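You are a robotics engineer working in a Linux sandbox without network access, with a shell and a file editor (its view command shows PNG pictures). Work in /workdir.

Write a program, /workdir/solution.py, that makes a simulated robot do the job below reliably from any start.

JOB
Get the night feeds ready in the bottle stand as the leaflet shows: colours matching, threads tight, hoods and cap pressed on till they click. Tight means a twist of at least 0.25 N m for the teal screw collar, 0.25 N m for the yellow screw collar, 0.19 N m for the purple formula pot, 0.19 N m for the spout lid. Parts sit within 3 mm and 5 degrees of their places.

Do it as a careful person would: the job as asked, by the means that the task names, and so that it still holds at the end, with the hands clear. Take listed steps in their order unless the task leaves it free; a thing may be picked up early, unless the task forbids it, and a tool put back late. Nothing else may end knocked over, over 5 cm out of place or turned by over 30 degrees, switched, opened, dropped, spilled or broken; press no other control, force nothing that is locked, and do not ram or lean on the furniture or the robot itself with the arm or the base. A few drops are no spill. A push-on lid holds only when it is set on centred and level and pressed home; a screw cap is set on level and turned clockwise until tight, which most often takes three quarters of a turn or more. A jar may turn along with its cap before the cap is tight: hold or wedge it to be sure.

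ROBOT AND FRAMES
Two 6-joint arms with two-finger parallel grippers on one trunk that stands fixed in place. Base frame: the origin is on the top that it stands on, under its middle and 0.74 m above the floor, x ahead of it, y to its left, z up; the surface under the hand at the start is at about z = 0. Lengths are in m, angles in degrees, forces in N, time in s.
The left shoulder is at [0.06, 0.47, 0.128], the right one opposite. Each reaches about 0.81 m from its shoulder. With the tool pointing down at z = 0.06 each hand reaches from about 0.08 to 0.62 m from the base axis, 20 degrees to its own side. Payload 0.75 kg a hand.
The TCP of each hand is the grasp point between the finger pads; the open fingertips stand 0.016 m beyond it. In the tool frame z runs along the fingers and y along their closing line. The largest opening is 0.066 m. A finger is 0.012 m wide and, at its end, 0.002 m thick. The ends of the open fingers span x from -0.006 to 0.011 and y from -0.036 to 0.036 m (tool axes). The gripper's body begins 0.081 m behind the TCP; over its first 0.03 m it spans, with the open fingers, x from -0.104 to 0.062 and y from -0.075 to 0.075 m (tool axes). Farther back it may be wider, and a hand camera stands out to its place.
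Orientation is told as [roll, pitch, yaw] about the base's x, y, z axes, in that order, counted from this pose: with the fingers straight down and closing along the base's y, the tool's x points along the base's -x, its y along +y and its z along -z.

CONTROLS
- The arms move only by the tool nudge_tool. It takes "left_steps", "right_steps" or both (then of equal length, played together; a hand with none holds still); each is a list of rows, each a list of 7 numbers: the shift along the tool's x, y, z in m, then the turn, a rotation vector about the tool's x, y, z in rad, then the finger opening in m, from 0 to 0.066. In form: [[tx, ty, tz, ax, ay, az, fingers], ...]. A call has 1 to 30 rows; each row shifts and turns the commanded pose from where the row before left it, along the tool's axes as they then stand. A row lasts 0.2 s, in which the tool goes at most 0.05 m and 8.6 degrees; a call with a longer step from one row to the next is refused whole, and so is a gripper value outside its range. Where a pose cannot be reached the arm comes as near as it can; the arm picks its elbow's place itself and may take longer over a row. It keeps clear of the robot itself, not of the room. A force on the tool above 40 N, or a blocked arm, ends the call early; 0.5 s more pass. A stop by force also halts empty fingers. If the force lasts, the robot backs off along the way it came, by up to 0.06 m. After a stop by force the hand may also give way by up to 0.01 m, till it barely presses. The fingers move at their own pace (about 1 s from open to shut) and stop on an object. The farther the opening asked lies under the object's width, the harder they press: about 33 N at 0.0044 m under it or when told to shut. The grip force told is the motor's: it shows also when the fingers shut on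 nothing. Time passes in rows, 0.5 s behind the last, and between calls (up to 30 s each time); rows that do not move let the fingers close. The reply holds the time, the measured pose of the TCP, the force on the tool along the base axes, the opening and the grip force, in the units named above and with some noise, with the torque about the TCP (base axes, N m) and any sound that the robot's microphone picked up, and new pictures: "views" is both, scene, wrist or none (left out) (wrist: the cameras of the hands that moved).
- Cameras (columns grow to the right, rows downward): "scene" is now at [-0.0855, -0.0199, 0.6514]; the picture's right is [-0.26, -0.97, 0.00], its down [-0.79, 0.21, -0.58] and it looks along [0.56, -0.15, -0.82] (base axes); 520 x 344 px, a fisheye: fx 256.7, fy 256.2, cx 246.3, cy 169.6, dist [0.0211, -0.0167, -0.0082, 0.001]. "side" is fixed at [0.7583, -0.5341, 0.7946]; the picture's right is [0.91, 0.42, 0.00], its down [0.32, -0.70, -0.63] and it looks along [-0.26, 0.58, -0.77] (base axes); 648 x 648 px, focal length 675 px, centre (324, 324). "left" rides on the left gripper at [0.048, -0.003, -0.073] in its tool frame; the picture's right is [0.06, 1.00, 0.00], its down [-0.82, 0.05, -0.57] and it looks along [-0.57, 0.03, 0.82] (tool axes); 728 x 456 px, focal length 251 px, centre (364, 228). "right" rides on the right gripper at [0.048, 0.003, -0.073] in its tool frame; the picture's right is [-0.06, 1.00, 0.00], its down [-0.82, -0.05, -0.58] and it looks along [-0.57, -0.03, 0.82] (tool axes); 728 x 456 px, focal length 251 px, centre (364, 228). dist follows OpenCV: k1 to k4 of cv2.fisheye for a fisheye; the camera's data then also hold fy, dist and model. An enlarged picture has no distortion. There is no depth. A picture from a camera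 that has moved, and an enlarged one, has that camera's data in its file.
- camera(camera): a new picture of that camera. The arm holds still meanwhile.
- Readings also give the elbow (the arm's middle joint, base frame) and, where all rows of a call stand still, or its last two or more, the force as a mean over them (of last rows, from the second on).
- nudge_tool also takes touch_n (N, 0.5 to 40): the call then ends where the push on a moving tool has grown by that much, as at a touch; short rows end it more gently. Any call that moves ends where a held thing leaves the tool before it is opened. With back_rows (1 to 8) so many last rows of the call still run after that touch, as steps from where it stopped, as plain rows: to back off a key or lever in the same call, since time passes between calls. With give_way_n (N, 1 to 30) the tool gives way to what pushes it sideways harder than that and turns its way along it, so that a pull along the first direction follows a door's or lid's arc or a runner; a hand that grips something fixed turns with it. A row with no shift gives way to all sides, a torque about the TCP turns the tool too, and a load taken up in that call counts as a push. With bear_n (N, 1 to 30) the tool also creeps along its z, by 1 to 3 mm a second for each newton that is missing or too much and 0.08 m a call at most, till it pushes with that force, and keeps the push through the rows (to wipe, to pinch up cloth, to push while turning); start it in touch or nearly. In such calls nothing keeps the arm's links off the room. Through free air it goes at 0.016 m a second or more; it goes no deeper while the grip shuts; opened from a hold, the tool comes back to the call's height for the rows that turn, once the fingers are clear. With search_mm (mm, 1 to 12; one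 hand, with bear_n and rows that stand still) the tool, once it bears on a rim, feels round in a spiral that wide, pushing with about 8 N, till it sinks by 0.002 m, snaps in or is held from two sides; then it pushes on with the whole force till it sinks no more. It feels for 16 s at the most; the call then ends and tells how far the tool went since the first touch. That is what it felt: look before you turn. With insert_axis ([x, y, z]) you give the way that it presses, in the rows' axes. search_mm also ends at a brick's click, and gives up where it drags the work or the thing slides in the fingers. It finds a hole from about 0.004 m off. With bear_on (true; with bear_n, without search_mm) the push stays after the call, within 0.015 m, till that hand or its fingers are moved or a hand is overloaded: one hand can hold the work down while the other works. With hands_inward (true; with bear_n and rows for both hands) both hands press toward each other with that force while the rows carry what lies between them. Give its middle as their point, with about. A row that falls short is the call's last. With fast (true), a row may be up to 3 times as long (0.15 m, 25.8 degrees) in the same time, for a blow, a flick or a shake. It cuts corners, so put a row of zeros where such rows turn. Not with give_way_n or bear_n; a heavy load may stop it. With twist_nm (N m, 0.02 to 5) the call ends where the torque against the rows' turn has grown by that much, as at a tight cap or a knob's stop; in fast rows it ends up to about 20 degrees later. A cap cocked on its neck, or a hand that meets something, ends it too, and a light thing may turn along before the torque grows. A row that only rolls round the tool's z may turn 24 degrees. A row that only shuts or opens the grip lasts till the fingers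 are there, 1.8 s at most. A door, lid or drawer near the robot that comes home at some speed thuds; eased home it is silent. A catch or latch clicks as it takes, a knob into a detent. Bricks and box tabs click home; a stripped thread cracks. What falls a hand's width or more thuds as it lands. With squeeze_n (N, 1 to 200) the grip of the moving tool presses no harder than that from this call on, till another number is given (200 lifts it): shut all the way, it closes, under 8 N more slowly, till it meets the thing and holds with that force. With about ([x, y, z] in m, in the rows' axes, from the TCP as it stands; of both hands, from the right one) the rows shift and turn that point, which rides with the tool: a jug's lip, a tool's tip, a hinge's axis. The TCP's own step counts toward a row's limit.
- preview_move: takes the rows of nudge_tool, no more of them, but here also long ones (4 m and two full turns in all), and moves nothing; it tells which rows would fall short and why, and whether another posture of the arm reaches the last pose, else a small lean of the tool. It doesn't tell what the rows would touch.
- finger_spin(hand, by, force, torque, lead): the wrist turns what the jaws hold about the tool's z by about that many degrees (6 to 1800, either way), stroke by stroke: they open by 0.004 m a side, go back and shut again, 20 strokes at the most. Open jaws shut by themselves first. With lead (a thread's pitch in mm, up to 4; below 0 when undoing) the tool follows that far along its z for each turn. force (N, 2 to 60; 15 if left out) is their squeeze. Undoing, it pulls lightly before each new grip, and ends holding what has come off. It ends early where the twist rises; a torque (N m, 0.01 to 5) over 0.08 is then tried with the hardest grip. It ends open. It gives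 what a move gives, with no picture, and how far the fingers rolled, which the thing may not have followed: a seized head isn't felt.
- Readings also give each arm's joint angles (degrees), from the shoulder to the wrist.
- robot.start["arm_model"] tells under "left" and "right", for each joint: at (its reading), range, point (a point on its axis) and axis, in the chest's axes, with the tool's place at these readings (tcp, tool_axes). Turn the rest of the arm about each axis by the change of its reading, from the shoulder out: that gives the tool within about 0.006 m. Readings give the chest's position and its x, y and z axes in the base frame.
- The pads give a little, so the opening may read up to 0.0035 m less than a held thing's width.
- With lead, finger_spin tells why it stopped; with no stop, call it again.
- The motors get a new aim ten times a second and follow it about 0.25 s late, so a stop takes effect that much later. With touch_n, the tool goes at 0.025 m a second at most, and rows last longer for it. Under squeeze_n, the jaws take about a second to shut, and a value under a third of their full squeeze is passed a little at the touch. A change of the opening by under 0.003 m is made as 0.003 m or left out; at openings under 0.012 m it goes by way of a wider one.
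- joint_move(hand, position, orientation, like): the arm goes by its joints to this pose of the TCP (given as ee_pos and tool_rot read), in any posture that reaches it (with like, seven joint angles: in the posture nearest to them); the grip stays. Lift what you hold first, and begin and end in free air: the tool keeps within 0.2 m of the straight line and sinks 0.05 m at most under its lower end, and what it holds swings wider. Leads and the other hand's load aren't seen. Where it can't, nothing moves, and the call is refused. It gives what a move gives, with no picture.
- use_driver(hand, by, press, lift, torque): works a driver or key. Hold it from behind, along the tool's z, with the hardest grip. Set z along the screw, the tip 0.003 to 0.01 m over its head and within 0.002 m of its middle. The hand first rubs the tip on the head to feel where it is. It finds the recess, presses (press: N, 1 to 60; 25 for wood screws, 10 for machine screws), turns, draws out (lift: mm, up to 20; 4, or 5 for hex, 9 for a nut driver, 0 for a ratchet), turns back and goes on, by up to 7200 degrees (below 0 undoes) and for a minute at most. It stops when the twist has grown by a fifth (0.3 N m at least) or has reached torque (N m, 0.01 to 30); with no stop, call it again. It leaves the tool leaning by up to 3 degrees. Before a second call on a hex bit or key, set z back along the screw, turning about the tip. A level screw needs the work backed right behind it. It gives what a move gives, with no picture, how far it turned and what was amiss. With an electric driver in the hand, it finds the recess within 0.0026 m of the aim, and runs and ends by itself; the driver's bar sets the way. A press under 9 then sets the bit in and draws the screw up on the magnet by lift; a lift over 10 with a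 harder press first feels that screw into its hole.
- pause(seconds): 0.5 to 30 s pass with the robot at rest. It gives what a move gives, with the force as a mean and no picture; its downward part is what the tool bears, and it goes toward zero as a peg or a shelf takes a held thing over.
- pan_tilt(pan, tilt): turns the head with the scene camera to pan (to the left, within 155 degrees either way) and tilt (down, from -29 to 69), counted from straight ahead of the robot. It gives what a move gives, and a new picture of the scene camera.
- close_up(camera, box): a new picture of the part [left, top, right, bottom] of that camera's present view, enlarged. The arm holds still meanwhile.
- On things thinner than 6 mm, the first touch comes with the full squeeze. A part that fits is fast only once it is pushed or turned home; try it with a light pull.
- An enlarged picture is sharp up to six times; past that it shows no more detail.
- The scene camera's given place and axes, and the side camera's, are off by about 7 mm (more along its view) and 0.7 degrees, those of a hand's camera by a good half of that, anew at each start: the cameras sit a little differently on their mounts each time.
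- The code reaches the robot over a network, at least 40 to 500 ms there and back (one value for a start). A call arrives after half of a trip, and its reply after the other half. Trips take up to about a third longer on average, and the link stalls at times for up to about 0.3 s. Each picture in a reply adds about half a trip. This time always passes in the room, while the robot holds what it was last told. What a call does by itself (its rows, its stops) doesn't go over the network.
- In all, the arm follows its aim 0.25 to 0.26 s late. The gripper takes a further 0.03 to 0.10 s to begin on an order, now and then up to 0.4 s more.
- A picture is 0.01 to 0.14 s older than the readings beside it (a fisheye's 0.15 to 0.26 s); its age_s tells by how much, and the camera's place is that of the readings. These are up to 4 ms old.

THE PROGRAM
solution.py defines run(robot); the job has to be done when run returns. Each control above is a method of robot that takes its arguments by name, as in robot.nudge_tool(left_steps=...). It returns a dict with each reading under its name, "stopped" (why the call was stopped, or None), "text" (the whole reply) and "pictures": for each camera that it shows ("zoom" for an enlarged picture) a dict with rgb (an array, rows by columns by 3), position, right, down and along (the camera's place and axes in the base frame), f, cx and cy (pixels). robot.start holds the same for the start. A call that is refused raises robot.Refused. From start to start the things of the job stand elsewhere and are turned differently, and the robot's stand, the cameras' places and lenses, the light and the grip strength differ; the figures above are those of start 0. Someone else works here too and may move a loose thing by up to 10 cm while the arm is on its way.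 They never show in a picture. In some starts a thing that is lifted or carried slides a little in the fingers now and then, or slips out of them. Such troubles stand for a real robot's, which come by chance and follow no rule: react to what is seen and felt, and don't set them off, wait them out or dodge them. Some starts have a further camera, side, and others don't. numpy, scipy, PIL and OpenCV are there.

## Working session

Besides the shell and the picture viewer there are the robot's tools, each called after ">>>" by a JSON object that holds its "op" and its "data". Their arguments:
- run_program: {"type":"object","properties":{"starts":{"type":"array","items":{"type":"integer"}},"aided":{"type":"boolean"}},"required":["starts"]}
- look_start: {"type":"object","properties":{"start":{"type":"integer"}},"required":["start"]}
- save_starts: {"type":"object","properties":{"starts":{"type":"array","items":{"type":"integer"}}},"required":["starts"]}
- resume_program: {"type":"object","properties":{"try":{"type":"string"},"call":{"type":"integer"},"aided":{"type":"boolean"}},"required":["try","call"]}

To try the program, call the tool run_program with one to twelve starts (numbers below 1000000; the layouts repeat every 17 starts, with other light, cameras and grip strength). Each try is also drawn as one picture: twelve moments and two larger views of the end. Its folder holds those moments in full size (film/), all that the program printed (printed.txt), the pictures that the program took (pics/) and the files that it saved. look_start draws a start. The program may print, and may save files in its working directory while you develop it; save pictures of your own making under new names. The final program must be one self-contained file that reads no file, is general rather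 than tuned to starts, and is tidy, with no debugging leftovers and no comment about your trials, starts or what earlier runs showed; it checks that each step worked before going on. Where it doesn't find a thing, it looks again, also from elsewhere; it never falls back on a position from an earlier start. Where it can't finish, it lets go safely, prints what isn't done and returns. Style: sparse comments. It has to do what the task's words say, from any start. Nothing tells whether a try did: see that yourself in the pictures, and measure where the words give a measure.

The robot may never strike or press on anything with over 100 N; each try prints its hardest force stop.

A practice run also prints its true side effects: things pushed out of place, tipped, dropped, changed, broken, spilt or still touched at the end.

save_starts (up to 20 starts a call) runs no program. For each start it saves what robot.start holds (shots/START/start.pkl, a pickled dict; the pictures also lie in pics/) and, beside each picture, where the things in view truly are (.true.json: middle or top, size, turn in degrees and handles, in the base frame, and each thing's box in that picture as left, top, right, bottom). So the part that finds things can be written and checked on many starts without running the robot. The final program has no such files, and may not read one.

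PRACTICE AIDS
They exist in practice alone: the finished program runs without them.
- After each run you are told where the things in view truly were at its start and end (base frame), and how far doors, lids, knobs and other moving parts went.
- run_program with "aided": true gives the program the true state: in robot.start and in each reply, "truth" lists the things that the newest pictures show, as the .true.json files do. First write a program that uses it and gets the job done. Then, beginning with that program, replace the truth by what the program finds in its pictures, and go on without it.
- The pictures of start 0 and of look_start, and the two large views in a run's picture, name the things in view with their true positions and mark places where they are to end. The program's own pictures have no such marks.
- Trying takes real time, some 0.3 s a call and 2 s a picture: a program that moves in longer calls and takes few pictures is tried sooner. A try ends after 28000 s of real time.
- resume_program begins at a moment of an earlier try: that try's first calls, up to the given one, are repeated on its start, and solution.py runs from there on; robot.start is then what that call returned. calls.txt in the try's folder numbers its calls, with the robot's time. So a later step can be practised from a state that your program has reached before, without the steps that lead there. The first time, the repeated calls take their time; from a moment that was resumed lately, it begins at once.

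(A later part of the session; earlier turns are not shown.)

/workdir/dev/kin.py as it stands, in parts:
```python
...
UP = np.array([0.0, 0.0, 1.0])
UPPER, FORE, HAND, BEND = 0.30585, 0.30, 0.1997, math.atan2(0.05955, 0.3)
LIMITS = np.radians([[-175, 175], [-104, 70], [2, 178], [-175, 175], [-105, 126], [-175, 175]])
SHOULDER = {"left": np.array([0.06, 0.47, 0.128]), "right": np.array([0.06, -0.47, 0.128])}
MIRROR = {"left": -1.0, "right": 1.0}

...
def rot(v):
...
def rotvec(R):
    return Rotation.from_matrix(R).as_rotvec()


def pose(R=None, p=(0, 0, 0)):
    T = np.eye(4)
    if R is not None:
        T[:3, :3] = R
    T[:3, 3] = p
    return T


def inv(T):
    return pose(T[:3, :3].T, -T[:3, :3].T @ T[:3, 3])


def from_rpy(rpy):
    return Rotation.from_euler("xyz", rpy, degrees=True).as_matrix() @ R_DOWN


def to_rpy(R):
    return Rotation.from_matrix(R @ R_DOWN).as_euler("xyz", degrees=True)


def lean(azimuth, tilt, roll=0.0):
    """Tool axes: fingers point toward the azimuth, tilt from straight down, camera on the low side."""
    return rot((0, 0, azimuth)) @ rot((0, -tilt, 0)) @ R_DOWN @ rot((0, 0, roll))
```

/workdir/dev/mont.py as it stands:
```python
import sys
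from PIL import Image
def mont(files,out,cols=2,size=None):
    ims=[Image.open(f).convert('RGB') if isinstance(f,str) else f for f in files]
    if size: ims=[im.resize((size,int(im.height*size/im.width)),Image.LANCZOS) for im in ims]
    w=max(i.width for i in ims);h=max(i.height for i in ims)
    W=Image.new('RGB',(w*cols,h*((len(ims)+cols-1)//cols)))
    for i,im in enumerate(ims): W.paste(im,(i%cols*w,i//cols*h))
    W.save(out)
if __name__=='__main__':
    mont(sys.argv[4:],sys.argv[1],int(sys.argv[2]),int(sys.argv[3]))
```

>>> {"op": "run_program", "data": {"starts": [11]}}

```text
start 11: the program ran to its end; ended at 33 s after 42 calls; force stops 0; side effects: none; picture: runs/005_start11/film.png
truly, at the start (base frame, m): bottle stand middle [0.508, 0.05, 0.018], turned 90.0 degrees; teal feeding bottle middle [0.45, -0.31, 0.054], turned 90.0 degrees; vent tube middle [0.599, -0.246, 0.017], turned 96.0 degrees; silicone teat middle [0.528, -0.23, 0.024], turned 0.0 degrees; yellow feeding bottle middle [0.446, -0.17, 0.054], turned -82.0 degrees; vent tube middle [0.616, -0.084, 0.018], turned -149.0 degrees; silicone teat middle [0.528, -0.15, 0.024], turned 0.0 degrees; pink formula pot middle [0.567, -0.31, 0.025], turned 90.0 degrees; teal screw collar middle [0.606, 0.25, 0.014], turned 0.0 degrees; teal bottle hood middle [0.45, 0.25, 0.031], turned 0.0 degrees; yellow screw collar middle [0.606, 0.33, 0.014], turned 0.0 degrees; yellow bottle hood middle [0.45, 0.33, 0.031], turned 0.0 degrees; purple formula pot middle [0.458, 0.41, 0.029], turned 90.0 degrees; spout lid middle [0.567, 0.41, 0.023], turned 90.0 degrees; spout cap middle [0.528, 0.29, 0.012], turned 0.0 degrees; green toddler t-shirt middle [0.501, -0.52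, 0.022], its own corners (two of the hem, then the upper outer ends) [[0.455, -0.464, 0.016], [0.487, -0.467, 0.001], [0.472, -0.523, 0.001], [0.604, -0.466, 0.001]], the middle of its top edge [0.516, -0.554, 0.004], 23% lying open
truly, at the end (base frame, m): bottle stand middle [0.508, 0.05, 0.018], turned 90.0 degrees; teal feeding bottle middle [0.45, -0.31, 0.054], turned 90.0 degrees; vent tube middle [0.599, -0.246, 0.017], turned 96.0 degrees; silicone teat middle [0.528, -0.23, 0.024], turned 0.0 degrees; yellow feeding bottle middle [0.446, -0.17, 0.054], turned -82.0 degrees; vent tube middle [0.616, -0.084, 0.018], turned -149.0 degrees; silicone teat middle [0.528, -0.15, 0.024], turned 0.0 degrees; pink formula pot middle [0.567, -0.31, 0.025], turned 90.0 degrees; teal screw collar middle [0.606, 0.25, 0.014], turned 0.0 degrees; teal bottle hood middle [0.45, 0.25, 0.031], turned 0.0 degrees; yellow screw collar middle [0.606, 0.33, 0.014], turned 0.0 degrees; yellow bottle hood middle [0.45, 0.33, 0.031], turned 0.0 degrees; purple formula pot middle [0.458, 0.41, 0.029], turned 90.0 degrees; spout lid middle [0.567, 0.41, 0.023], turned 90.0 degrees; spout cap middle [0.528, 0.29, 0.012], turned 0.0 degrees; bottle drying tray middle [0.528, -0.23, 0.02], turned 90.0 degrees
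, 0.01, -0.11] 22.4
[0, 0, -0.002] [0.1 0.  0.2] [0. 0. 0.] [43.6, 23.2, 0.0, 67.6, 0.5, 70.4, -1.7] [-5.5, -5.6, -1.5] [0.06, -0.09, -0.08] 23.2
[0, 0, -0.002] [ 0.5 -0.1 -0.1] [ 0.   0.2 -0. ] [43.6, 23.2, 0.0, 67.6, 0.5, 70.5, -1.7] [-2.2, -2.0, -1.0] [0.04, -0.09, -0.04] 24.0
[0, 0, -0.002] [ 1.3 -0.1  0.1] [0.  0.4 0. ] [43.6, 23.2, 0.0, 67.6, 0.5, 70.9, -1.7] [-5.3, -4.5, -3.1] [0.03, -0.11, -0.1] 24.9
[0, 0, -0.002] [ 0.8  0.  -0.3] [0.  0.3 0. ] [43.5, 23.2, 0.0, 67.6, 0.5, 71.3, -1.7] [-5.9, -5.8, -4.4] [0.07, -0.09, -0.06] 25.6
[0, 0, -0.002] [ 0.4 -0.1 -0.2] [-0.   0.1 -0. ] [43.5, 23.2, 0.0, 67.5, 0.5, 71.4, -1.7] [-5.1, -4.2, -4.7] [0.1, -0.1, -0.09] 26.4
[0, 0, 0.02] [-5.8  0.1  8.1] [-0.  -1.3 -0. ] [43.6, 24.0, 0.0, 67.7, 0.5, 69.1, -1.7] [0.6, 0.4, 3.5] [-0.07, 0.08, -0.06] 27.2
[0, 0, -0.02] [ 7.2 -0.2 -0.6] [-0.   2.1 -0. ] [43.5, 24.1, 0.0, 67.5, 0.5, 71.4, -1.8] [0.0, 0.6, -4.3] [0.03, -0.08, -0.1] 27.9
[0, 0.02, 0] [-0.5 17.9 -1.8] [-0.1 -0.1 -0.1] [45.6, 23.9, 0.0, 67.4, -0.1, 71.5, 0.4] [3.1, 3.0, -3.4] [0.09, -0.06, 0.07] 28.7
[0, -0.02, 0] [  0.2 -19.7  -0.7] [ 0.2 -0.1  0.4] [43.3, 23.8, 0.0, 67.4, 0.4, 71.6, -1.6] [-0.8, -1.1, -5.1] [0.02, -0.04, -0.07] 29.5
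[0.02, 0, 0] [16.3  0.7 -3. ] [-0.1 -0.6 -0.2] [43.3, 19.9, 0.0, 74.1, 0.6, 68.3, -1.8] [9.8, 10.0, 2.1] [-0.11, 0.02, -0.05] 30.4
[-0.02, 0, 0] [-17.   -0.8  -8.6] [ 0.  -0.6  0. ] [43.3, 22.3, 0.0, 67.9, 0.6, 71.4, -1.8] [-9.0, -7.7, -3.5] [-0.02, -0.08, -0.05] 31.1
taken ['stopped', 'text', 'taken', 'pictures']
(456, 728, 3) 2.68 times; it has an f, cx and cy of its own
right hand would fall short: row 1 (row 1: the arm is stretched; short by 0.131 m and 0.0 degrees; no clear posture reaches the last pose from here)
(520, 520, 3) 2.41 times; it has an f, cx and cy of its own
start 0; joint_move 1.13; joint_move 1.48; joint_move 1.18; nudge_tool 1.75; nudge_tool 0.55; nudge_tool 0.54; nudge_tool 0.53; nudge_tool 0.54; nudge_tool 0.55; nudge_tool 0.54; nudge_tool 0.86; nudge_tool 0.53; nudge_tool 0.54; nudge_tool 0.56; nudge_tool 0.6; nudge_tool 0.62; nudge_tool 0.59; nudge_tool 0.87; nudge_tool 0.59; nudge_tool 0.59; nudge_tool 0.61; nudge_tool 0.65; nudge_tool 0.61; nudge_tool 0.59; nudge_tool 0.86; nudge_tool 0.59; nudge_tool 0.58; nudge_tool 0.67; nudge_tool 0.66; nudge_tool 0.62; nudge_tool 0.6; nudge_tool 0.86; nudge_tool 0.61; nudge_tool 0.54; nudge_tool 0.6; nudge_tool 0.55; camera 0.64; close_up 0.55; close_up 0.66; preview_move 0.16; pan_tilt 1.38; close_up 0.62;
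```

```bash
cd /workdir; R=runs/005_start11; head -c 7500 $R/printed.txt; ls $R/pics; python3 dev/mont.py dev/m.png 2 0 $R/pics/037_right.png $R/pics/038_zoom.png $R/pics/039_zoom.png $R/pics/042_zoom.png
```

```text
jm right [0.4, -0.45, 0.25] 10 20 err [ 1.3 -1.6 -7.2] [-0.2  1.6  0. ] [1.4, -15.1, 0.0, 105.2, 3.0, 71.7, -9.1] [8.2, -1.1, 3.4] 1.5 None
time_s: 1.5
left_ee_pos: [0.2928, 0.75, 0.2359]
left_tool_rot: [-1.0, 0.9, 0.2]
left_ft_force: [3.0, 2.5, 1.8]
left_wrist_torque: [-0.08, 0.08, 0.01]
left_finger_gap: 0.0659
left_gripper_force: 0.1
left_joint angles: [-50.2, 1.8, 0.0, 86.4, -0.1, 93.2, -50.0]
left_elbow: [0.1037, 0.523, 0.4258]
right_ee_pos: [0.4013, -0.4516, 0.2428]
right_tool_rot: [0.1, -18.4, 10.0]
right_ft_force: [8.2, -1.1, 3.4]
right_wrist_torque: [-0.06, 0.11, 0.1]
right_finger_gap: 0.0659
right_gripper_force: 0.0
right_joint angles: [1.4, -15.1, 0.0, 105.2, 3.0, 71.7, -9.1]
right_elbow: [0.0389, -0.47, 0.433]
chest position: [0.0001, -0.0001, 0.1281]
chest axes: [[1.0, 0.0, 0.0], [0.0, 1.0, 0.0], [0.0, 0.0, 1.0]]
head pan, tilt: [2.5, 58.4]
jm left [0.4, 0.45, 0.25] -10 20 err [ 1.4  1.8 -7.4] [ 0.4  1.6 -0.1] [1.6, -15.1, 0.0, 105.3, 2.7, 71.7, -9.0] [7.0, 1.2, 2.4] 3.5 None
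jm right [0.45, -0.1, 0.2] 45 20 err [ -3.5  -2.4 -11.7] [-1.2  1.1  0.4] [43.3, 22.6, 0.0, 68.2, 0.6, 70.8, -2.3] [-9.2, -7.8, -3.5] 5.1 None
time_s: 6.1
left_ee_pos: [0.401, 0.451, 0.243]
left_tool_rot: [-0.1, -18.6, -10.0]
left_ft_force: [6.1, 0.4, 3.6]
left_mean force: [6.04, 0.25, 2.84]
left_wrist_torque: [0.06, 0.1, 0.02]
left_finger_gap: 0.0659
left_gripper_force: 0.1
left_joint angles: [1.6, -15.3, 0.0, 105.4, 2.9, 71.6, -8.9]
left_elbow: [0.039, 0.471, 0.4329]
right_ee_pos: [0.4473, -0.1018, 0.189]
right_tool_rot: [-0.1, -18.6, 45.3]
right_ft_force: [-6.6, -7.5, -2.2]
right_mean force: [-8.2, -7.93, -3.06]
right_wrist_torque: [-0.01, 0.09, 0.1]
right_finger_gap: 0.0659
right_gripper_force: 0.1
right_joint angles: [43.3, 22.7, 0.0, 67.9, 0.6, 70.8, -2.1]
right_elbow: [0.1839, -0.3529, 0.3821]
right joints allow a turn about the tool's z of: [170.0, -170.0]
chest position: [0.0001, -0.0001, 0.1281]
chest axes: [[1.0, 0.0, 0.0], [0.0, 1.0, 0.0], [0.0, 0.0, 1.0]]
head pan, tilt: [2.5, 58.4]
[0, 0, 0] [-0.1 -0.1  0. ] [0. 0. 0.] [43.3, 22.7, 0.0, 67.9, 0.6, 70.8, -2.1] [-6.1, -7.3, -1.9] [-0.02, 0.17, 0.09] 6.9
[0, 0, 0] [-0.2 -0.  -0. ] [0. 0. 0.] [43.3, 22.7, 0.0, 67.9, 0.6, 70.8, -2.1] [-5.7, -6.6, -1.6] [-0.04, 0.1, 0.06] 7.7
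[0.001, 0, 0] [0. 0. 0.] [0. 0. 0.] [43.3, 22.7, 0.0, 67.9, 0.6, 70.8, -2.1] [-6.9, -6.2, -2.4] [0.0, 0.09, 0.09] 8.5
[0.001, 0, 0] [-1.1  0.1 -0.3] [-0.  -0.3  0. ] [43.3, 22.7, 0.0, 67.8, 0.6, 70.5, -2.1] [3.7, 3.2, 3.0] [-0.05, 0.09, 0.05] 9.2
[0.001, 0, 0] [ 0.9 -0.1  1.4] [-0.   0.1 -0. ] [43.3, 22.7, 0.0, 68.1, 0.6, 70.3, -2.1] [4.7, 4.7, 3.7] [-0.07, 0.16, 0.11] 10.0
[0.001, 0, 0] [ 1.4 -0.1  2.2] [ 0.   0.2 -0. ] [43.3, 22.7, 0.0, 68.5, 0.6, 70.2, -2.1] [6.7, 6.0, 3.5] [-0.05, 0.14, 0.05] 10.8
[0.001, 0, 0] [1.8 0.1 2.1] [-0.   0.3 -0. ] [43.3, 22.7, 0.0, 69.0, 0.6, 70.0, -2.1] [6.4, 7.5, 2.5] [-0.07, 0.11, 0.05] 11.6
[-0.001, 0, 0] [0.4 0.  0.4] [0. 0. 0.] [43.3, 22.7, 0.0, 69.1, 0.6, 70.0, -2.1] [3.2, 3.7, 0.8] [0.04, 0.03, 0.05] 12.3
[-0.001, 0, 0] [ 0.2 -0.1  0.1] [ 0.   0.1 -0. ] [43.3, 22.7, 0.0, 69.1, 0.5, 70.1, -2.1] [-3.1, -2.3, -2.9] [0.06, -0.07, 0.03] 13.1
[-0.001, 0, 0] [-1.   0.2 -2.2] [-0.  -0.1  0. ] [43.3, 22.7, 0.0, 68.7, 0.5, 70.4, -2.1] [-7.1, -6.7, -4.2] [0.11, -0.06, 0.07] 13.9
[-0.001, 0, 0] [-0.5 -0.1 -0.4] [0. 0. 0.] [43.3, 22.7, 0.0, 68.6, 0.5, 70.4, -2.1] [-7.8, -6.9, -3.9] [0.13, -0.08, 0.04] 14.7
[-0.001, 0, 0] [-2.3 -0.1 -2.1] [ 0.  -0.3  0. ] [43.3, 22.8, 0.0, 68.0, 0.5, 70.6, -2.1] [-9.4, -8.5, -3.3] [0.08, -0.05, 0.06] 15.4
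[0, 0.002, 0] [-0.1 -0.2 -0.1] [0.1 0.  0.2] [43.3, 22.8, 0.0, 68.0, 0.5, 70.6, -1.9] [-6.1, -6.9, -3.0] [0.09, -0.03, 0.07] 16.2
[0, 0.002, 0] [ 0.1  1.  -0.7] [-0.1  0.1  0.1] [43.5, 22.9, 0.0, 67.8, 0.5, 70.9, -1.7] [-6.2, -7.3, -3.4] [0.04, -0.06, 0.1] 17.0
[0, 0.002, 0] [-0.2  2.4 -0.2] [0. 0. 0.] [43.7, 22.9, 0.0, 67.7, 0.5, 71.0, -1.4] [-5.8, -5.6, -2.7] [0.12, -0.02, 0.13] 17.8
[0, -0.002, 0] [-0.1  0.1 -0.1] [0. 0. 0.] [43.7, 22.9, 0.0, 67.7, 0.5, 71.0, -1.4] [-4.5, -4.8, -1.8] [-0.05, 0.06, 0.02] 18.5
[0, -0.002, 0] [-0.1 -0.1  0. ] [0. 0. 0.] [43.7, 22.9, 0.0, 67.7, 0.5, 71.0, -1.4] [-5.4, -4.8, -1.7] [-0.04, 0.05, -0.1] 19.3
[0, -0.002, 0] [ 0.1 -0.8  0.1] [-0.   0.  -0.1] [43.6, 22.9, 0.0, 67.7, 0.5, 71.0, -1.7] [-3.4, -2.2, 0.3] [-0.12, 0.02, -0.04] 20.1
[0, 0, 0.002] [-0.4 -0.1  0. ] [-0.  -0.1  0. ] [43.6, 22.9, 0.0, 67.7, 0.5, 70.9, -1.7] [-5.4, -4.4, -1.0] [-0.07, 0.12, -0.09] 20.9
[0, 0, 0.002] [-0.4 -0.3  1.4] [-0.  -0.2 -0. ] [43.6, 23.0, 0.0, 67.7, 0.5, 70.6, -1.7] [-4.3, -3.7, -0.2] [-0.13, 0.09, -0.07] 21.6
[0, 0, 0.002] [-0.8 -0.1  0.9] [ 0.  -0.1  0. ] [43.6, 23.2, 0.0, 67.6, 0.5, 70.3, -1.7] [-3.8, -2.3, 0.6] [-0.09, 0.01, -0.11] 22.4
[0, 0, -0.002] [0.1 0.  0.2] [0. 0. 0.] [43.6, 23.2, 0.0, 67.6, 0.5, 70.4, -1.7] [-5.5, -5.6, -1.5] [0.06, -0.09, -0.08] 23.2
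[0, 0, -0.002] [ 0.5 -0.1 -0.1] [ 0.   0.2 -0. ] [43.6, 23.2, 0.0, 67.6, 0.5, 70.5, -1.7] [-2.2, -2.0, -1.0] [0.04, -0.09, -0.04] 24.0
[0, 0, -0.002] [ 1.3 -0.1  0.1] [0.  0.4 0. ] [43.6, 23.2, 0.0, 67.6, 0.5, 70.9, -1.7] [-5.3, -4.5, -3.1] [0.03, -0.11, -0.1] 24.9
[0, 0, -0.002] [ 0.8  0.  -0.3] [0.  0.3 0. ] [43.5, 23.2, 0.0, 67.6, 0.5, 71.3, -1.7] [-5.9, -5.8, -4.4] [0.07, -0.09, -0.06] 25.6
[0, 0, -0.002] [ 0.4 -0.1 -0.2] [-0.   0.1 -0. ] [43.5, 23.2, 0.0, 67.5, 0.5, 71.4, -1.7] [-5.1, -4.2, -4.7] [0.1, -0.1, -0.09] 26.4
[0, 0, 0.02] [-5.8  0.1  8.1] [-0.  -1.3 -0. ] [43.6, 24.0, 0.0, 67.7, 0.5, 69.1, -1.7] [0.6, 0.4, 3.5] [-0.07, 0.08, -0.06] 27.2
[0, 0, -0.02] [ 7.2 -0.2 -0.6] [-0.   2.1 -0. ] [43.5, 24.1, 0.0, 67.5, 0.5, 71.4, -1.8] [0.0, 0.6, -4.3] [0.03, -0.08, -0.1] 27.9
[0, 0.02, 0] [-0.5 17.9 -1.8] [-0.1 -0.1 -0.1] [45.6, 23.9, 0.0, 67.4, -0.1, 71.5, 0.4] [3.1, 3.0, -3.4] [0.09, -0.06, 0.07] 28.7
[0, -0.02, 0] [  0.2 -19.7  -0.7] [ 0.2 -0.1  0.4] [43.3, 23.8, 0.0, 67.4, 0.4, 71.6, -1.6] [-0.8, -1.1, -5.1] [0.02, -0.04, -0.07] 29.5
[0.02, 0, 0] [16.3  0.7 -3. ] [-0.1 -0.6 -0.2] [43.3, 19.9, 0.0, 74.1, 0.6, 68.3, -1.8] [9.8, 10.0, 2.1] [-0.11, 0.02, -0.05] 30.4
[-0.02, 0, 0] [-17.   -0.8  -8.6] [ 0.  -0.6  0. ] [43.3, 22.3, 0.0, 67.9, 0.6, 71.4, -1.8] [-9.0, -7.7, -3.5] [-0.02, -0.08, -0.05] 31.1
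taken ['stopped', 'text', 'taken', 'pictures']
(456, 728, 3) 2.68 times; it has an f, cx and cy of its own
right hand would fall short: row 1 (row 1: the arm is stretched; short by 0.131 m and 0.0 degrees; no clear posture reaches the last pose from here)
(520, 520, 3) 2.41 times; it has an f, cx and cy of its own
start 0; joint_move 1.13; joint_move 1.48; joint_move 1.18; nudge_tool 1.75; nudge_tool 0.55; nudge_tool 0.54; nudge_tool 0.53; nudge_tool 0.54; nudge_tool 0.55; nudge_tool 0.54; nudge_tool 0.86; nudge_tool 0.53; nudge_tool 0.54; nudge_tool 0.56; nudge_tool 0.6; nudge_tool 0.62; nudge_tool 0.59; nudge_tool 0.87; nudge_tool 0.59; nudge_tool 0.59; nudge_tool 0.61; nudge_tool 0.65; nudge_tool 0.61; nudge_tool 0.59; nudge_tool 0.86; nudge_tool 0.59; nudge_tool 0.58; nudge_tool 0.67; nudge_tool 0.66; nudge_tool 0.62; nudge_tool 0.6; nudge_tool 0.86; nudge_tool 0.61; nudge_tool 0.54; nudge_tool 0.6; nudge_tool 0.55; camera 0.64; close_up 0.55; close_up 0.66; preview_move 0.16; pan_tilt 1.38; close_up 0.62; 000_left.json
000_left.png
000_right.json
000_right.png
000_scene.json
000_scene.png
000_side.json
000_side.png
005_right.json
005_right.png
042_right.json
042_right.png
043_zoom.json
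043_zoom.png
044_zoom.json
044_zoom.png
046_scene.json
046_scene.png
047_zoom.json
047_zoom.pngTraceback (most recent call last):
  File "/workdir/dev/mont.py", line 11, in <module>
    mont(sys.argv[4:],sys.argv[1],int(sys.argv[2]),int(sys.argv[3]))
    ~~~~^^^^^^^^^^^^^^^^^^^^^^^^^^^^^^^^^^^^^^^^^^^^^^^^^^^^^^^^^^^^
  File "/workdir/dev/mont.py", line 4, in mont
    ims=[Image.open(f).convert('RGB') if isinstance(f,str) else f for f in files]
         ~~~~~~~~~~^^^
    fp = builtins.open(filename, "rb")
FileNotFoundError: [Errno 2] No such file or directory: 'runs/005_start11/pics/037_right.png'
```

View /workdir/dev/m.png

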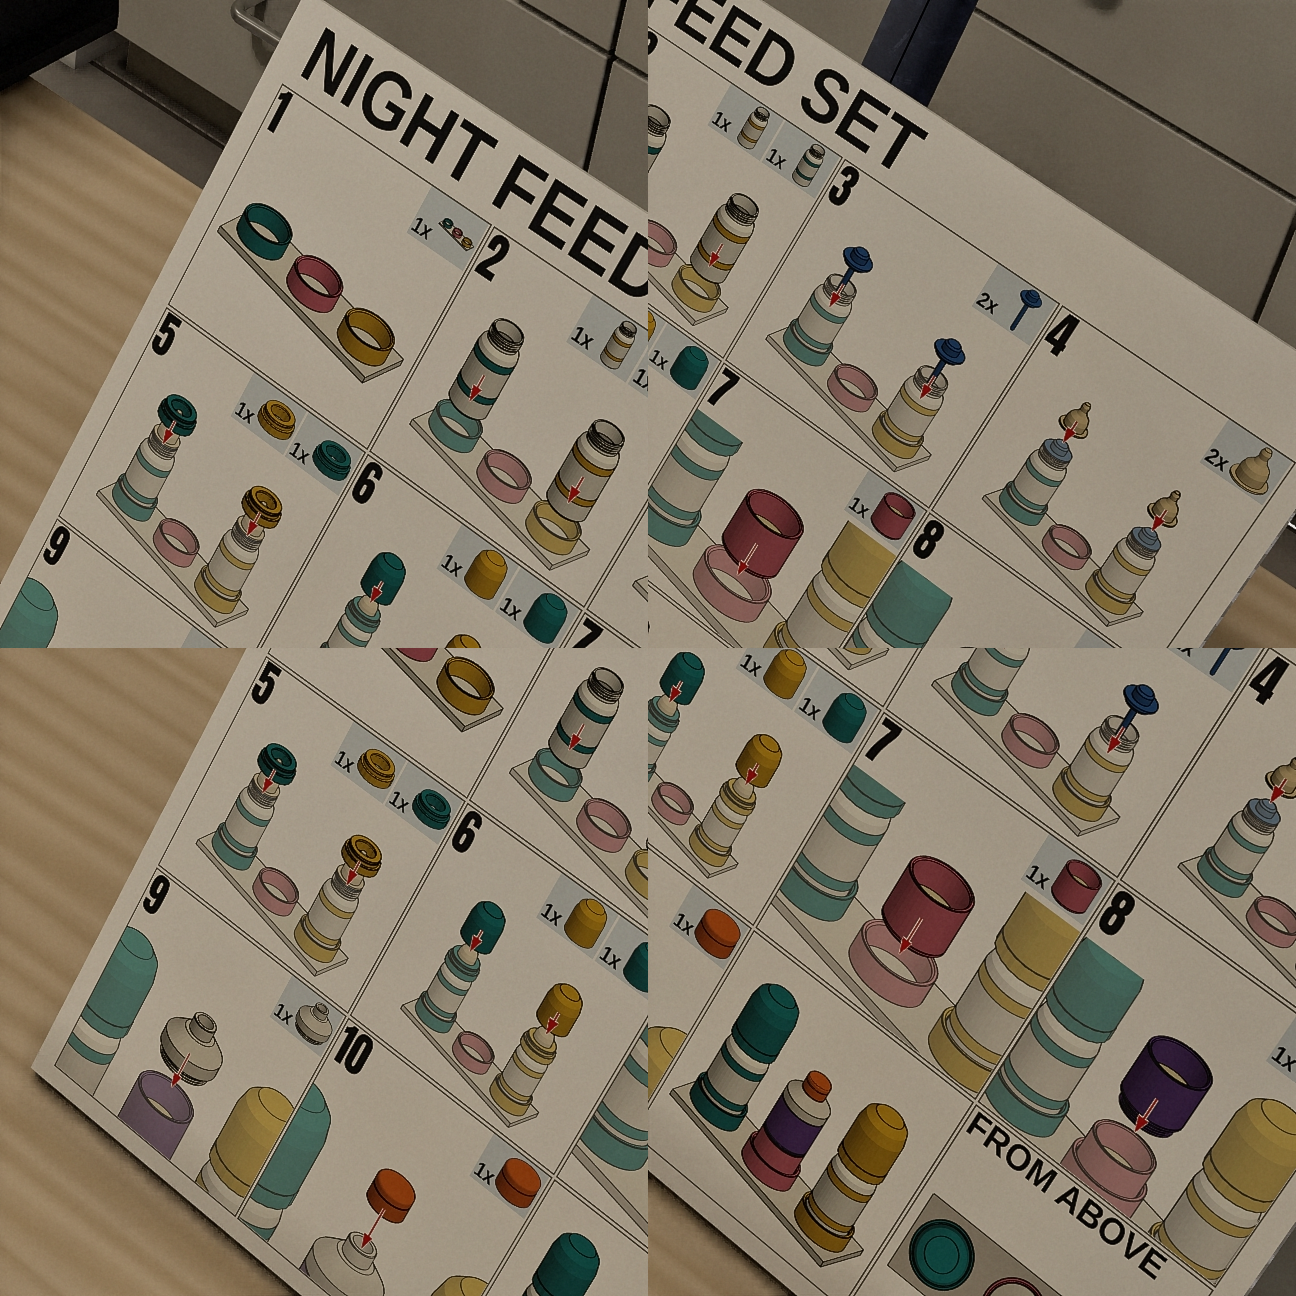

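```bash
cd /workdir; R=runs/005_start11; python3 dev/mont.py dev/m.png 2 0 $R/pics/042_right.png $R/pics/043_zoom.png $R/pics/044_zoom.png $R/pics/047_zoom.png; tail -12 $R/calls.txt
```

```text
31 27.2 s nudge_tool
32 27.9 s nudge_tool
33 28.7 s nudge_tool
34 29.5 s nudge_tool
35 30.4 s nudge_tool
36 31.1 s nudge_tool
37 31.2 s camera
38 31.3 s close_up
39 31.4 s close_up
40 31.5 s preview_move
41 32.7 s pan_tilt
42 32.8 s close_up
```

View /workdir/dev/m.png

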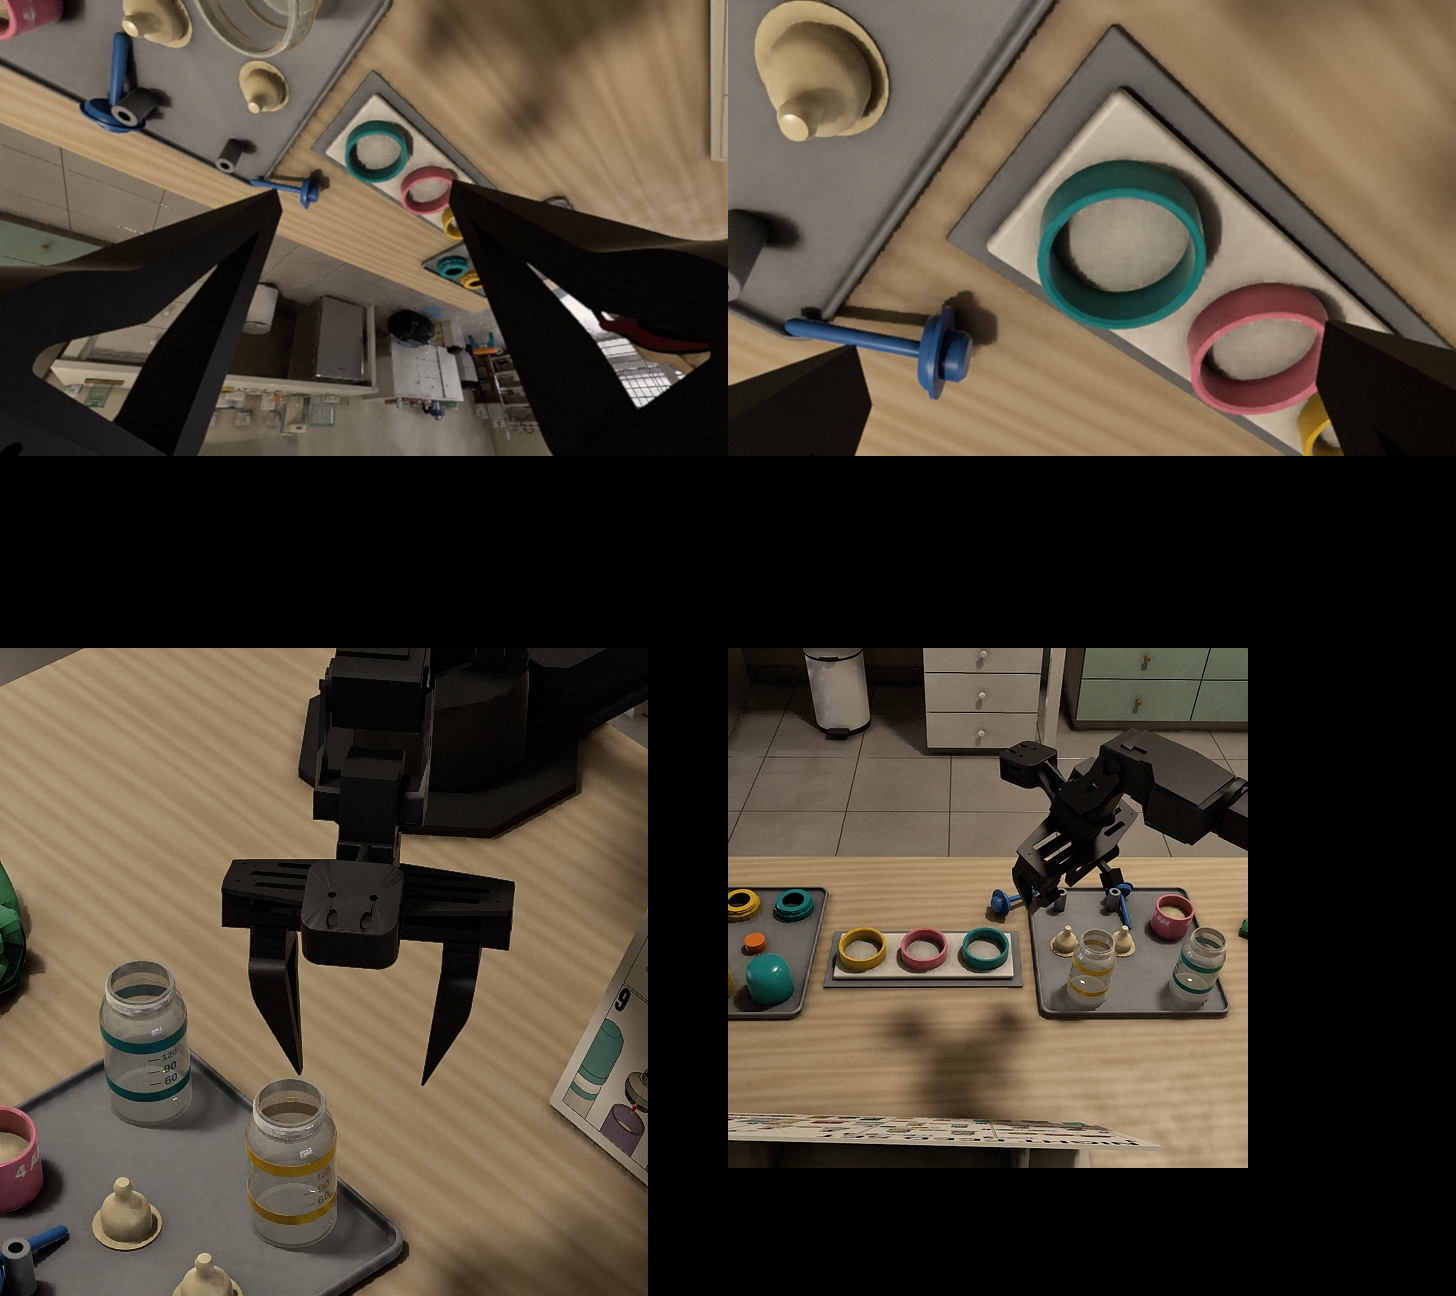

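```bash
cd /workdir; cat >> dev/kin.py <<'E'


def chain(hand, q):
    """Points on the six joint axes, the axes, and the tool pose."""
    A = rot((0, 0, MIRROR[hand] * q[0]))
    B = A @ rot((0, q[1], 0))
    C = B @ rot((0, q[2], 0))
    D = C @ rot((0, 0, q[3]))
    E = D @ rot((0, q[4], 0))
    F = E @ rot((0, 0, q[5]))
    s = SHOULDER[hand]
    e = s + B @ (UPPER * math.sin(BEND), 0, UPPER * math.cos(BEND))
    w = e + FORE * C[:, 2]
    points = np.array([s, s, e, w, w, w])
    axes = np.array([MIRROR[hand] * UP, A[:, 1], B[:, 1], C[:, 2], D[:, 1], E[:, 2]])
    return points, axes, pose(F, w + HAND * F[:, 2])


def fk(hand, q):
    return chain(hand, q)[2]


def jacobian(hand, q):
    points, axes, T = chain(hand, q)
    return np.vstack([np.cross(axes, T[:3, 3] - points).T, axes.T])


def ik(hand, T, near=None):
    """Joint angles for a tool pose (elbow up), or None."""
    v = T[:3, 3] - HAND * T[:3, 2] - SHOULDER[hand]
    d = np.linalg.norm(v)
    if not 0.12 < d < UPPER + FORE - 1e-4:
        return None
    az = math.atan2(v[1], v[0])
    fold = math.acos((d * d - UPPER ** 2 - FORE ** 2) / (2 * UPPER * FORE))
    q1 = math.atan2(math.hypot(v[0], v[1]), v[2]) - math.atan2(FORE * math.sin(fold), UPPER + FORE * math.cos(fold)) - BEND
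    q2 = fold + BEND
    M = (rot((0, 0, az)) @ rot((0, q1 + q2, 0))).T @ T[:3, :3]
    q4 = math.acos(min(1.0, max(-1.0, M[2, 2])))
    q3, q5 = math.atan2(M[1, 2], M[0, 2]), math.atan2(M[2, 1], -M[2, 0])
    ref = np.zeros(6) if near is None else near
    best = None
    for a, b, c in ((q3, q4, q5), (q3 + math.pi, -q4, q5 + math.pi)):
        q = np.array([MIRROR[hand] * az, q1, q2, wrap(a), b, wrap(c)])
        if np.all(q >= LIMITS[:, 0]) and np.all(q <= LIMITS[:, 1]):
            if best is None or np.abs(q - ref)[3:].sum() < np.abs(best - ref)[3:].sum():
                best = q
    return best


def wrap(a):
    return (a + math.pi) % (2 * math.pi) - math.pi
E
cat > dev/t.py <<'E'
import pickle,sys
sys.path.insert(0,'dev')
from kin import *
log=pickle.load(open('runs/005_start11/log.pkl','rb'))
for l in log[:6]+log[30:36]:
    r=l[3]
    for h in ('left','right'):
        q=np.radians(np.delete(r[h+'_joint angles'],2))
        T=fk(h,q); Tr=pose(from_rpy(r[h+'_tool_rot']),r[h+'_ee_pos'])
        qi=ik(h,Tr,q)
        print(h,np.round((T[:3,3]-Tr[:3,3])*1e3,1),np.round(np.degrees(rotvec(T[:3,:3]@Tr[:3,:3].T)),2),np.round((chain(h,q)[0][2]-r[h+'_elbow'])*1e3,1),np.round(np.degrees(qi-q),2))
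E
python3 dev/t.py
```

```text
left [ 0.3 -0.8 -0.2] [ 1.56  2.06 99.95] [ 0.4 -0.   0.2] [-2.0000e-02  1.0000e-02 -5.0000e-02  1.6000e-01 -7.0000e-02  1.0002e+02]
right [-0.1 -0.1  0.1] [-0.09  0.04  0.02] [-0.1 -0.2  0.1] [-0.04  0.02 -0.01  0.1   0.01 -0.02]
left [ 0.4 -0.6 -0.1] [ 1.4   1.81 99.96] [ 0.4 -0.   0.2] [-3.0000e-02  1.0000e-02 -4.0000e-02  1.5000e-01 -3.0000e-02  1.0003e+02]
right [ 0.1 -0.1  0.4] [ 0.05 -0.03  0.  ] [ 0.4 -0.5  0.2] [ 0.06  0.01  0.06 -0.06 -0.04  0.06]
left [ 0.1 17.6 -0.1] [-0.21  0.11 17.01] [ 0.4 -0.4  0.3] [-6.00e-02  1.00e-02 -0.00e+00 -5.44e+00 -1.10e-01  1.80e+01]
right [ 0.3 -0.1  0.1] [ 0.05 -0.03 -0.  ] [0.4 0.3 0.2] [ 0.06 -0.03  0.03 -0.06  0.03  0.06]
left [ 0.3 19.  -0.5] [ 0.21  0.17 16.88] [-0.2 -0.4  0.2] [-0.05 -0.07  0.   -5.82 -0.11 17.84]
right [ 0.2 -0.4  0.1] [-0.02 -0.03  0.11] [ 0.  -0.3 -0. ] [ 0.06  0.03 -0.03 -0.02  0.01  0.18]
left [ 0.1 19.1  0.2] [ 0.18  0.08 16.87] [-0.7 -0.4  0.2] [-0.04  0.03  0.03 -5.83 -0.13 17.84]
right [ 0.3 -0.3  0.4] [0.02 0.01 0.02] [ 0.3 -0.  -0.3] [ 0.06  0.01  0.06 -0.05 -0.06  0.08]
left [ 0.2 19.1  0.2] [ 0.18  0.08 16.87] [ 0.3 -0.3  0.3] [-4.000e-02  1.000e-02  4.000e-02 -5.830e+00 -1.300e-01  1.784e+01]
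right [ 0.2 -0.3  0.4] [0.02 0.01 0.02] [ 0.3 -0.  -0.3] [ 0.05  0.02  0.03 -0.05 -0.05  0.07]
left [ 0.6 19.9  0.2] [ 0.38  0.05 16.9 ] [-0.2 -0.3  0.2] [ 0.   -0.05  0.08 -6.03 -0.1  17.83]
right [ 0.3 -0.2  0.1] [-0.01 -0.02  0.01] [ 0.4 -0.1  0.3] [ 0.04 -0.01  0.03  0.01 -0.01  0.05]
left [ 0.3 19.9 -0.5] [ 0.39  0.15 16.9 ] [-0.2 -0.3  0.2] [ 0.   -0.05 -0.02 -6.03 -0.1  17.83]
right [-0.3  0.  -0.2] [-0.04 -0.05  0.09] [-0.1 -0.2 -0.2] [-0.04  0.06 -0.14  0.04  0.09  0.05]
left [ 0.3 19.9 -0.5] [ 0.39  0.15 16.9 ] [-0.2 -0.3  0.2] [ 0.   -0.05 -0.02 -6.03 -0.1  17.83]
right [ 0.1 -0.2 -0.6] [-0.08  0.05  0.11] [ 0.4 -0.2 -0.5] [ 0.03 -0.06 -0.01 -0.01 -0.03  0.15]
left [ 0.3 19.9 -0.5] [ 0.39  0.15 16.9 ] [-0.2 -0.3  0.2] [ 0.   -0.05 -0.02 -6.03 -0.1  17.83]
right [ 0.3 -0.4 -0.1] [-0.05 -0.05 -0.01] [ 0.2 -0.3  0.1] [ 0.03  0.01 -0.05  0.07  0.03  0.02]
left [ 0.1 19.9  0.1] [ 0.38  0.05 16.9 ] [ 0.2 -0.3  0.1] [ 0.    0.05 -0.02 -6.03 -0.1  17.83]
right [ 0.2 -0.7  0.1] [-0.12  0.02  0.02] [-0.3 -0.6  0.7] [ 0.05  0.01  0.02  0.05 -0.13  0.08]
left [ 0.1 19.9  0.1] [ 0.34  0.06 16.99] [ 0.2 -0.3  0.1] [ 0.    0.05 -0.02 -6.03 -0.1  17.93]
right [ 0.  -0.5 -0.6] [-0.1   0.17 -0.03] [ 0.2  0.4 -0.3] [ 0.06 -0.08  0.03 -0.06 -0.15  0.04]
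```

```bash
cd /workdir; python3 - <<'E'
s=open('dev/kin.py').read()
s=s.replace("A = rot((0, 0, MIRROR[hand] * q[0]))","A = rot((0, 0, q[0]))").replace("np.array([MIRROR[hand] * UP, A","np.array([UP, A").replace("np.array([MIRROR[hand] * az, q1","np.array([az, q1")
s=s.replace('MIRROR = {"left": -1.0, "right": 1.0}','MIRROR = {"left": np.array([-1.0, 1, 1, -1, 1, -1]), "right": np.ones(6)}')
open('dev/kin.py','w').write(s)
E
cat > dev/rec.py <<'E'
import pickle, time, cv2
class Rec:
    def __init__(s, robot):
        s.r=robot; s.start=robot.start; s.Refused=robot.Refused; s.log=[]; s.n=0
        s.log.append((0,'start',{},s.strip(robot.start),0))
    def strip(s,r):
        d=dict(r); d['pictures']={c:{k:(v if k!='rgb' else cv2.imencode('.png',v)[1]) for k,v in p.items()} for c,p in r.get('pictures',{}).items()}
        return d
    def __getattr__(s,name):
        f=getattr(s.r,name)
        def g(**kw):
            t=time.time(); s.n+=1
            try: r=f(**kw)
            except s.r.Refused as e:
                s.log.append((s.n,name,kw,{'refused':str(e)},time.time()-t)); raise
            s.log.append((s.n,name,kw,s.strip(r),time.time()-t))
            return r
        return g
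    def save(s):
        pickle.dump(s.log,open('log.pkl','wb'))
E
cat > dev/ecommon.py <<'E'
def run(robot):
    robot=Rec(robot)
    try: main(robot)
    finally: robot.save()
def T_of(r,h): return pose(from_rpy(r[h+'_tool_rot']),r[h+'_ee_pos'])
CMD={}
def jm(robot,h,p,az,tilt,roll=0):
    R=lean(math.radians(az),math.radians(tilt),math.radians(roll))
    r=robot.joint_move(hand=h,position=list(map(float,p)),orientation=list(map(float,to_rpy(R))))
    CMD[h]=pose(R,p)
    return r
def rows_to(h,T,gap,n=1):
    out=[]; T0=CMD[h]; D=inv(T0)@T; w=rotvec(D[:3,:3])
    n=max(n,int(np.ceil(max(np.linalg.norm(D[:3,3])/0.04,np.linalg.norm(w)/0.13))))
    for i in range(n):
        Ti=T0@pose(rot(w*(i+1)/n),D[:3,3]*(i+1)/n); d=inv(CMD[h])@Ti
        out.append([float(x) for x in list(d[:3,3])+list(rotvec(d[:3,:3]))+[gap]]); CMD[h]=Ti
    return out
E
cat > dev/e2.py <<'E'
def main(robot):
    data=[]
    for (pr,pl) in [(([0.50,-0.03,0.22],45,35),([0.40,0.45,0.25],-10,10)),(([0.45,-0.4,0.22],10,20),([0.51,0.03,0.2],-45,50))]:
        jm(robot,'right',*pr); jm(robot,'left',*pl)
        q0={h:ik(h,CMD[h]) for h in CMD}
        amp=np.radians([1.5,2,2,2.5,2.5,2.5]); per=np.array([30,40,36,32,28,26])
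        for k in range(70):
            d=amp*2/np.pi*np.arcsin(np.sin(2*np.pi*k/per))
            r=robot.nudge_tool(**{h+'_steps':rows_to(h,fk(h,q0[h]+d),0.066) for h in CMD})
            data.append({h:(q0[h]+d,r[h+'_joint angles'],T_of(r,h),r[h+'_ft_force'],r[h+'_wrist_torque']) for h in CMD})
    pickle.dump(data,open('id.pkl','wb'))
E
cat dev/kin.py dev/rec.py dev/ecommon.py dev/e2.py > solution.py
```

```text
(no output)
```

>>> {"op": "run_program", "data": {"starts": [11,5]}}

```text
start 11: the program ran to its end; ended at 120 s after 144 calls; force stops 0; side effects: none; picture: runs/006_start11/film.png
truly, at the start (base frame, m): bottle stand middle [0.508, 0.05, 0.018], turned 90.0 degrees; teal feeding bottle middle [0.45, -0.31, 0.054], turned 90.0 degrees; vent tube middle [0.599, -0.246, 0.017], turned 96.0 degrees; silicone teat middle [0.528, -0.23, 0.024], turned 0.0 degrees; yellow feeding bottle middle [0.446, -0.17, 0.054], turned -82.0 degrees; vent tube middle [0.616, -0.084, 0.018], turned -149.0 degrees; silicone teat middle [0.528, -0.15, 0.024], turned 0.0 degrees; pink formula pot middle [0.567, -0.31, 0.025], turned 90.0 degrees; teal screw collar middle [0.606, 0.25, 0.014], turned 0.0 degrees; teal bottle hood middle [0.45, 0.25, 0.031], turned 0.0 degrees; yellow screw collar middle [0.606, 0.33, 0.014], turned 0.0 degrees; yellow bottle hood middle [0.45, 0.33, 0.031], turned 0.0 degrees; purple formula pot middle [0.458, 0.41, 0.029], turned 90.0 degrees; spout lid middle [0.567, 0.41, 0.023], turned 90.0 degrees; spout cap middle [0.528, 0.29, 0.012], turned 0.0 degrees; green toddler t-shirt middle [0.501, -0.52, 0.022], its own corners (two of the hem, then the upper outer ends) [[0.455, -0.464, 0.016], [0.487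, -0.467, 0.001], [0.472, -0.523, 0.001], [0.604, -0.466, 0.001]], the middle of its top edge [0.516, -0.554, 0.004], 23% lying open
truly, at the end (base frame, m): bottle stand middle [0.508, 0.05, 0.018], turned 90.0 degrees; teal feeding bottle middle [0.45, -0.31, 0.054], turned 90.0 degrees; vent tube middle [0.599, -0.246, 0.017], turned 96.0 degrees; silicone teat middle [0.528, -0.23, 0.024], turned 0.0 degrees; yellow feeding bottle middle [0.446, -0.17, 0.054], turned -82.0 degrees; vent tube middle [0.616, -0.084, 0.018], turned -149.0 degrees; silicone teat middle [0.528, -0.15, 0.024], turned 0.0 degrees; pink formula pot middle [0.567, -0.31, 0.025], turned 90.0 degrees; teal screw collar middle [0.606, 0.25, 0.014], turned 0.0 degrees; teal bottle hood middle [0.45, 0.25, 0.031], turned 0.0 degrees; yellow screw collar middle [0.606, 0.33, 0.014], turned 0.0 degrees; yellow bottle hood middle [0.45, 0.33, 0.031], turned 0.0 degrees; purple formula pot middle [0.458, 0.41, 0.029], turned 90.0 degrees; spout lid middle [0.567, 0.41, 0.023], turned 90.0 degrees; spout cap middle [0.528, 0.29, 0.012], turned 0.0 degrees; silicone mat middle [0.508, 0.05, 0.002], turned 90.0 degrees

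start 5: the program ran to its end; ended at 127 s after 144 calls; force stops 0; side effects: none; picture: runs/006_start5/film.png
truly, at the start (base frame, m): bottle stand middle [0.533, 0.04, 0.018], turned 97.0 degrees; teal feeding bottle middle [0.434, -0.337, 0.054], turned 94.0 degrees; vent tube middle [0.574, -0.257, 0.045], turned -177.0 degrees; silicone teat middle [0.506, -0.252, 0.024], turned 4.0 degrees; yellow feeding bottle middle [0.428, -0.257, 0.054], turned 134.0 degrees; vent tube middle [0.434, -0.16, 0.018], turned 93.0 degrees; silicone teat middle [0.5, -0.172, 0.024], turned 4.0 degrees; pink formula pot middle [0.551, -0.328, 0.025], turned 94.0 degrees; teal screw collar middle [0.606, 0.25, 0.014], turned 0.0 degrees; teal bottle hood middle [0.45, 0.25, 0.031], turned 0.0 degrees; yellow screw collar middle [0.606, 0.33, 0.014], turned 0.0 degrees; yellow bottle hood middle [0.45, 0.33, 0.031], turned 0.0 degrees; purple formula pot middle [0.458, 0.41, 0.029], turned 90.0 degrees; spout lid middle [0.567, 0.41, 0.023], turned 90.0 degrees; spout cap middle [0.528, 0.29, 0.012], turned 0.0 degrees; night feed leaflet middle [0.182, 0.044, 0.133], turned 96.0 degrees
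truly, at the end (base frame, m): bottle stand middle [0.533, 0.04, 0.018], turned 97.0 degrees; teal feeding bottle middle [0.434, -0.337, 0.054], turned 94.0 degrees; vent tube middle [0.574, -0.257, 0.045], turned -177.0 degrees; silicone teat middle [0.506, -0.252, 0.024], turned 4.0 degrees; yellow feeding bottle middle [0.428, -0.257, 0.054], turned 134.0 degrees; vent tube middle [0.434, -0.16, 0.018], turned 93.0 degrees; silicone teat middle [0.5, -0.172, 0.024], turned 4.0 degrees; pink formula pot middle [0.551, -0.328, 0.025], turned 94.0 degrees; teal screw collar middle [0.606, 0.25, 0.014], turned 0.0 degrees; teal bottle hood middle [0.45, 0.25, 0.031], turned 0.0 degrees; yellow screw collar middle [0.606, 0.33, 0.014], turned 0.0 degrees; yellow bottle hood middle [0.45, 0.33, 0.031], turned 0.0 degrees; purple formula pot middle [0.458, 0.41, 0.029], turned 90.0 degrees; spout lid middle [0.567, 0.41, 0.023], turned 90.0 degrees; spout cap middle [0.528, 0.29, 0.012], turned 0.0 degrees; silicone mat middle [0.533, 0.04, 0.002], turned 97.0 degrees
```

```bash
cd /workdir; cat > dev/plot.py <<'E'
import cv2,numpy as np
COL=[(200,0,0),(0,0,220),(0,150,0),(0,140,255),(160,0,160),(140,140,0),(0,0,0)]
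def panel(series,title='',w=240,h=200,dots=False,equal=False):
    im=np.full((h,w,3),255,np.uint8)
    X=np.concatenate([np.asarray(s[0],float) for s in series]);Y=np.concatenate([np.asarray(s[1],float) for s in series])
    x0,x1,y0,y1=np.nanmin(X),np.nanmax(X)+1e-9,np.nanmin(Y),np.nanmax(Y)+1e-9
    f=lambda x,y:(int(8+(x-x0)/(x1-x0)*(w-16)),int(h-16-(y-y0)/(y1-y0)*(h-34)))
    if y0<0<y1: cv2.line(im,f(x0,0),f(x1,0),(200,200,200))
    if x0<0<x1: cv2.line(im,f(0,y0),f(0,y1),(200,200,200))
    for s,c in zip(series,COL*5):
        P=[f(x,y) for x,y in zip(*s[:2]) if np.isfinite(x+y)]
        if not dots: cv2.polylines(im,[np.array(P)],False,c,1,cv2.LINE_AA)
        for p in P: cv2.circle(im,p,1,c,-1)
    cv2.putText(im,f'{title} y[{y0:.3g},{y1:.3g}]',(2,11),0,0.38,(0,0,0)); cv2.putText(im,f'x[{x0:.3g},{x1:.3g}]',(2,h-3),0,0.38,(0,0,0))
    cv2.rectangle(im,(0,0),(w-1,h-1),(0,0,0))
    return im
def grid(ims,cols,out):
    ims=list(ims); h=max(i.shape[0] for i in ims); w=max(i.shape[1] for i in ims)
    ims=[cv2.copyMakeBorder(i,0,h-i.shape[0],0,w-i.shape[1],cv2.BORDER_CONSTANT) for i in ims]
    while len(ims)%cols: ims.append(np.zeros_like(ims[0]))
    cv2.imwrite(out,np.vstack([np.hstack(ims[i:i+cols]) for i in range(0,len(ims),cols)]))
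E
cat > dev/t.py <<'E'
import pickle,sys
sys.path.insert(0,'dev')
from kin import *; from plot import *
D=[pickle.load(open(f'runs/006_start{s}/id.pkl','rb')) for s in (11,5)]
ims=[]
for h,sl in [('right',slice(0,70)),('right',slice(70,140)),('left',slice(0,70)),('left',slice(70,140))]:
    for j in range(6):
        ser=[]
        for d in D:
            c=np.degrees([x[h][0][j] for x in d[sl]]); m=np.array([(np.delete(x[h][1],2)*MIRROR[h])[j] for x in d[sl]])
            ser.append((c-c[0],c-m))
        ims.append(panel(ser,f'{h[0]} j{j} {c[0]:.0f}'))
grid(ims,6,'dev/m.png')
E
python3 dev/t.py
```

```text
(no output)
```

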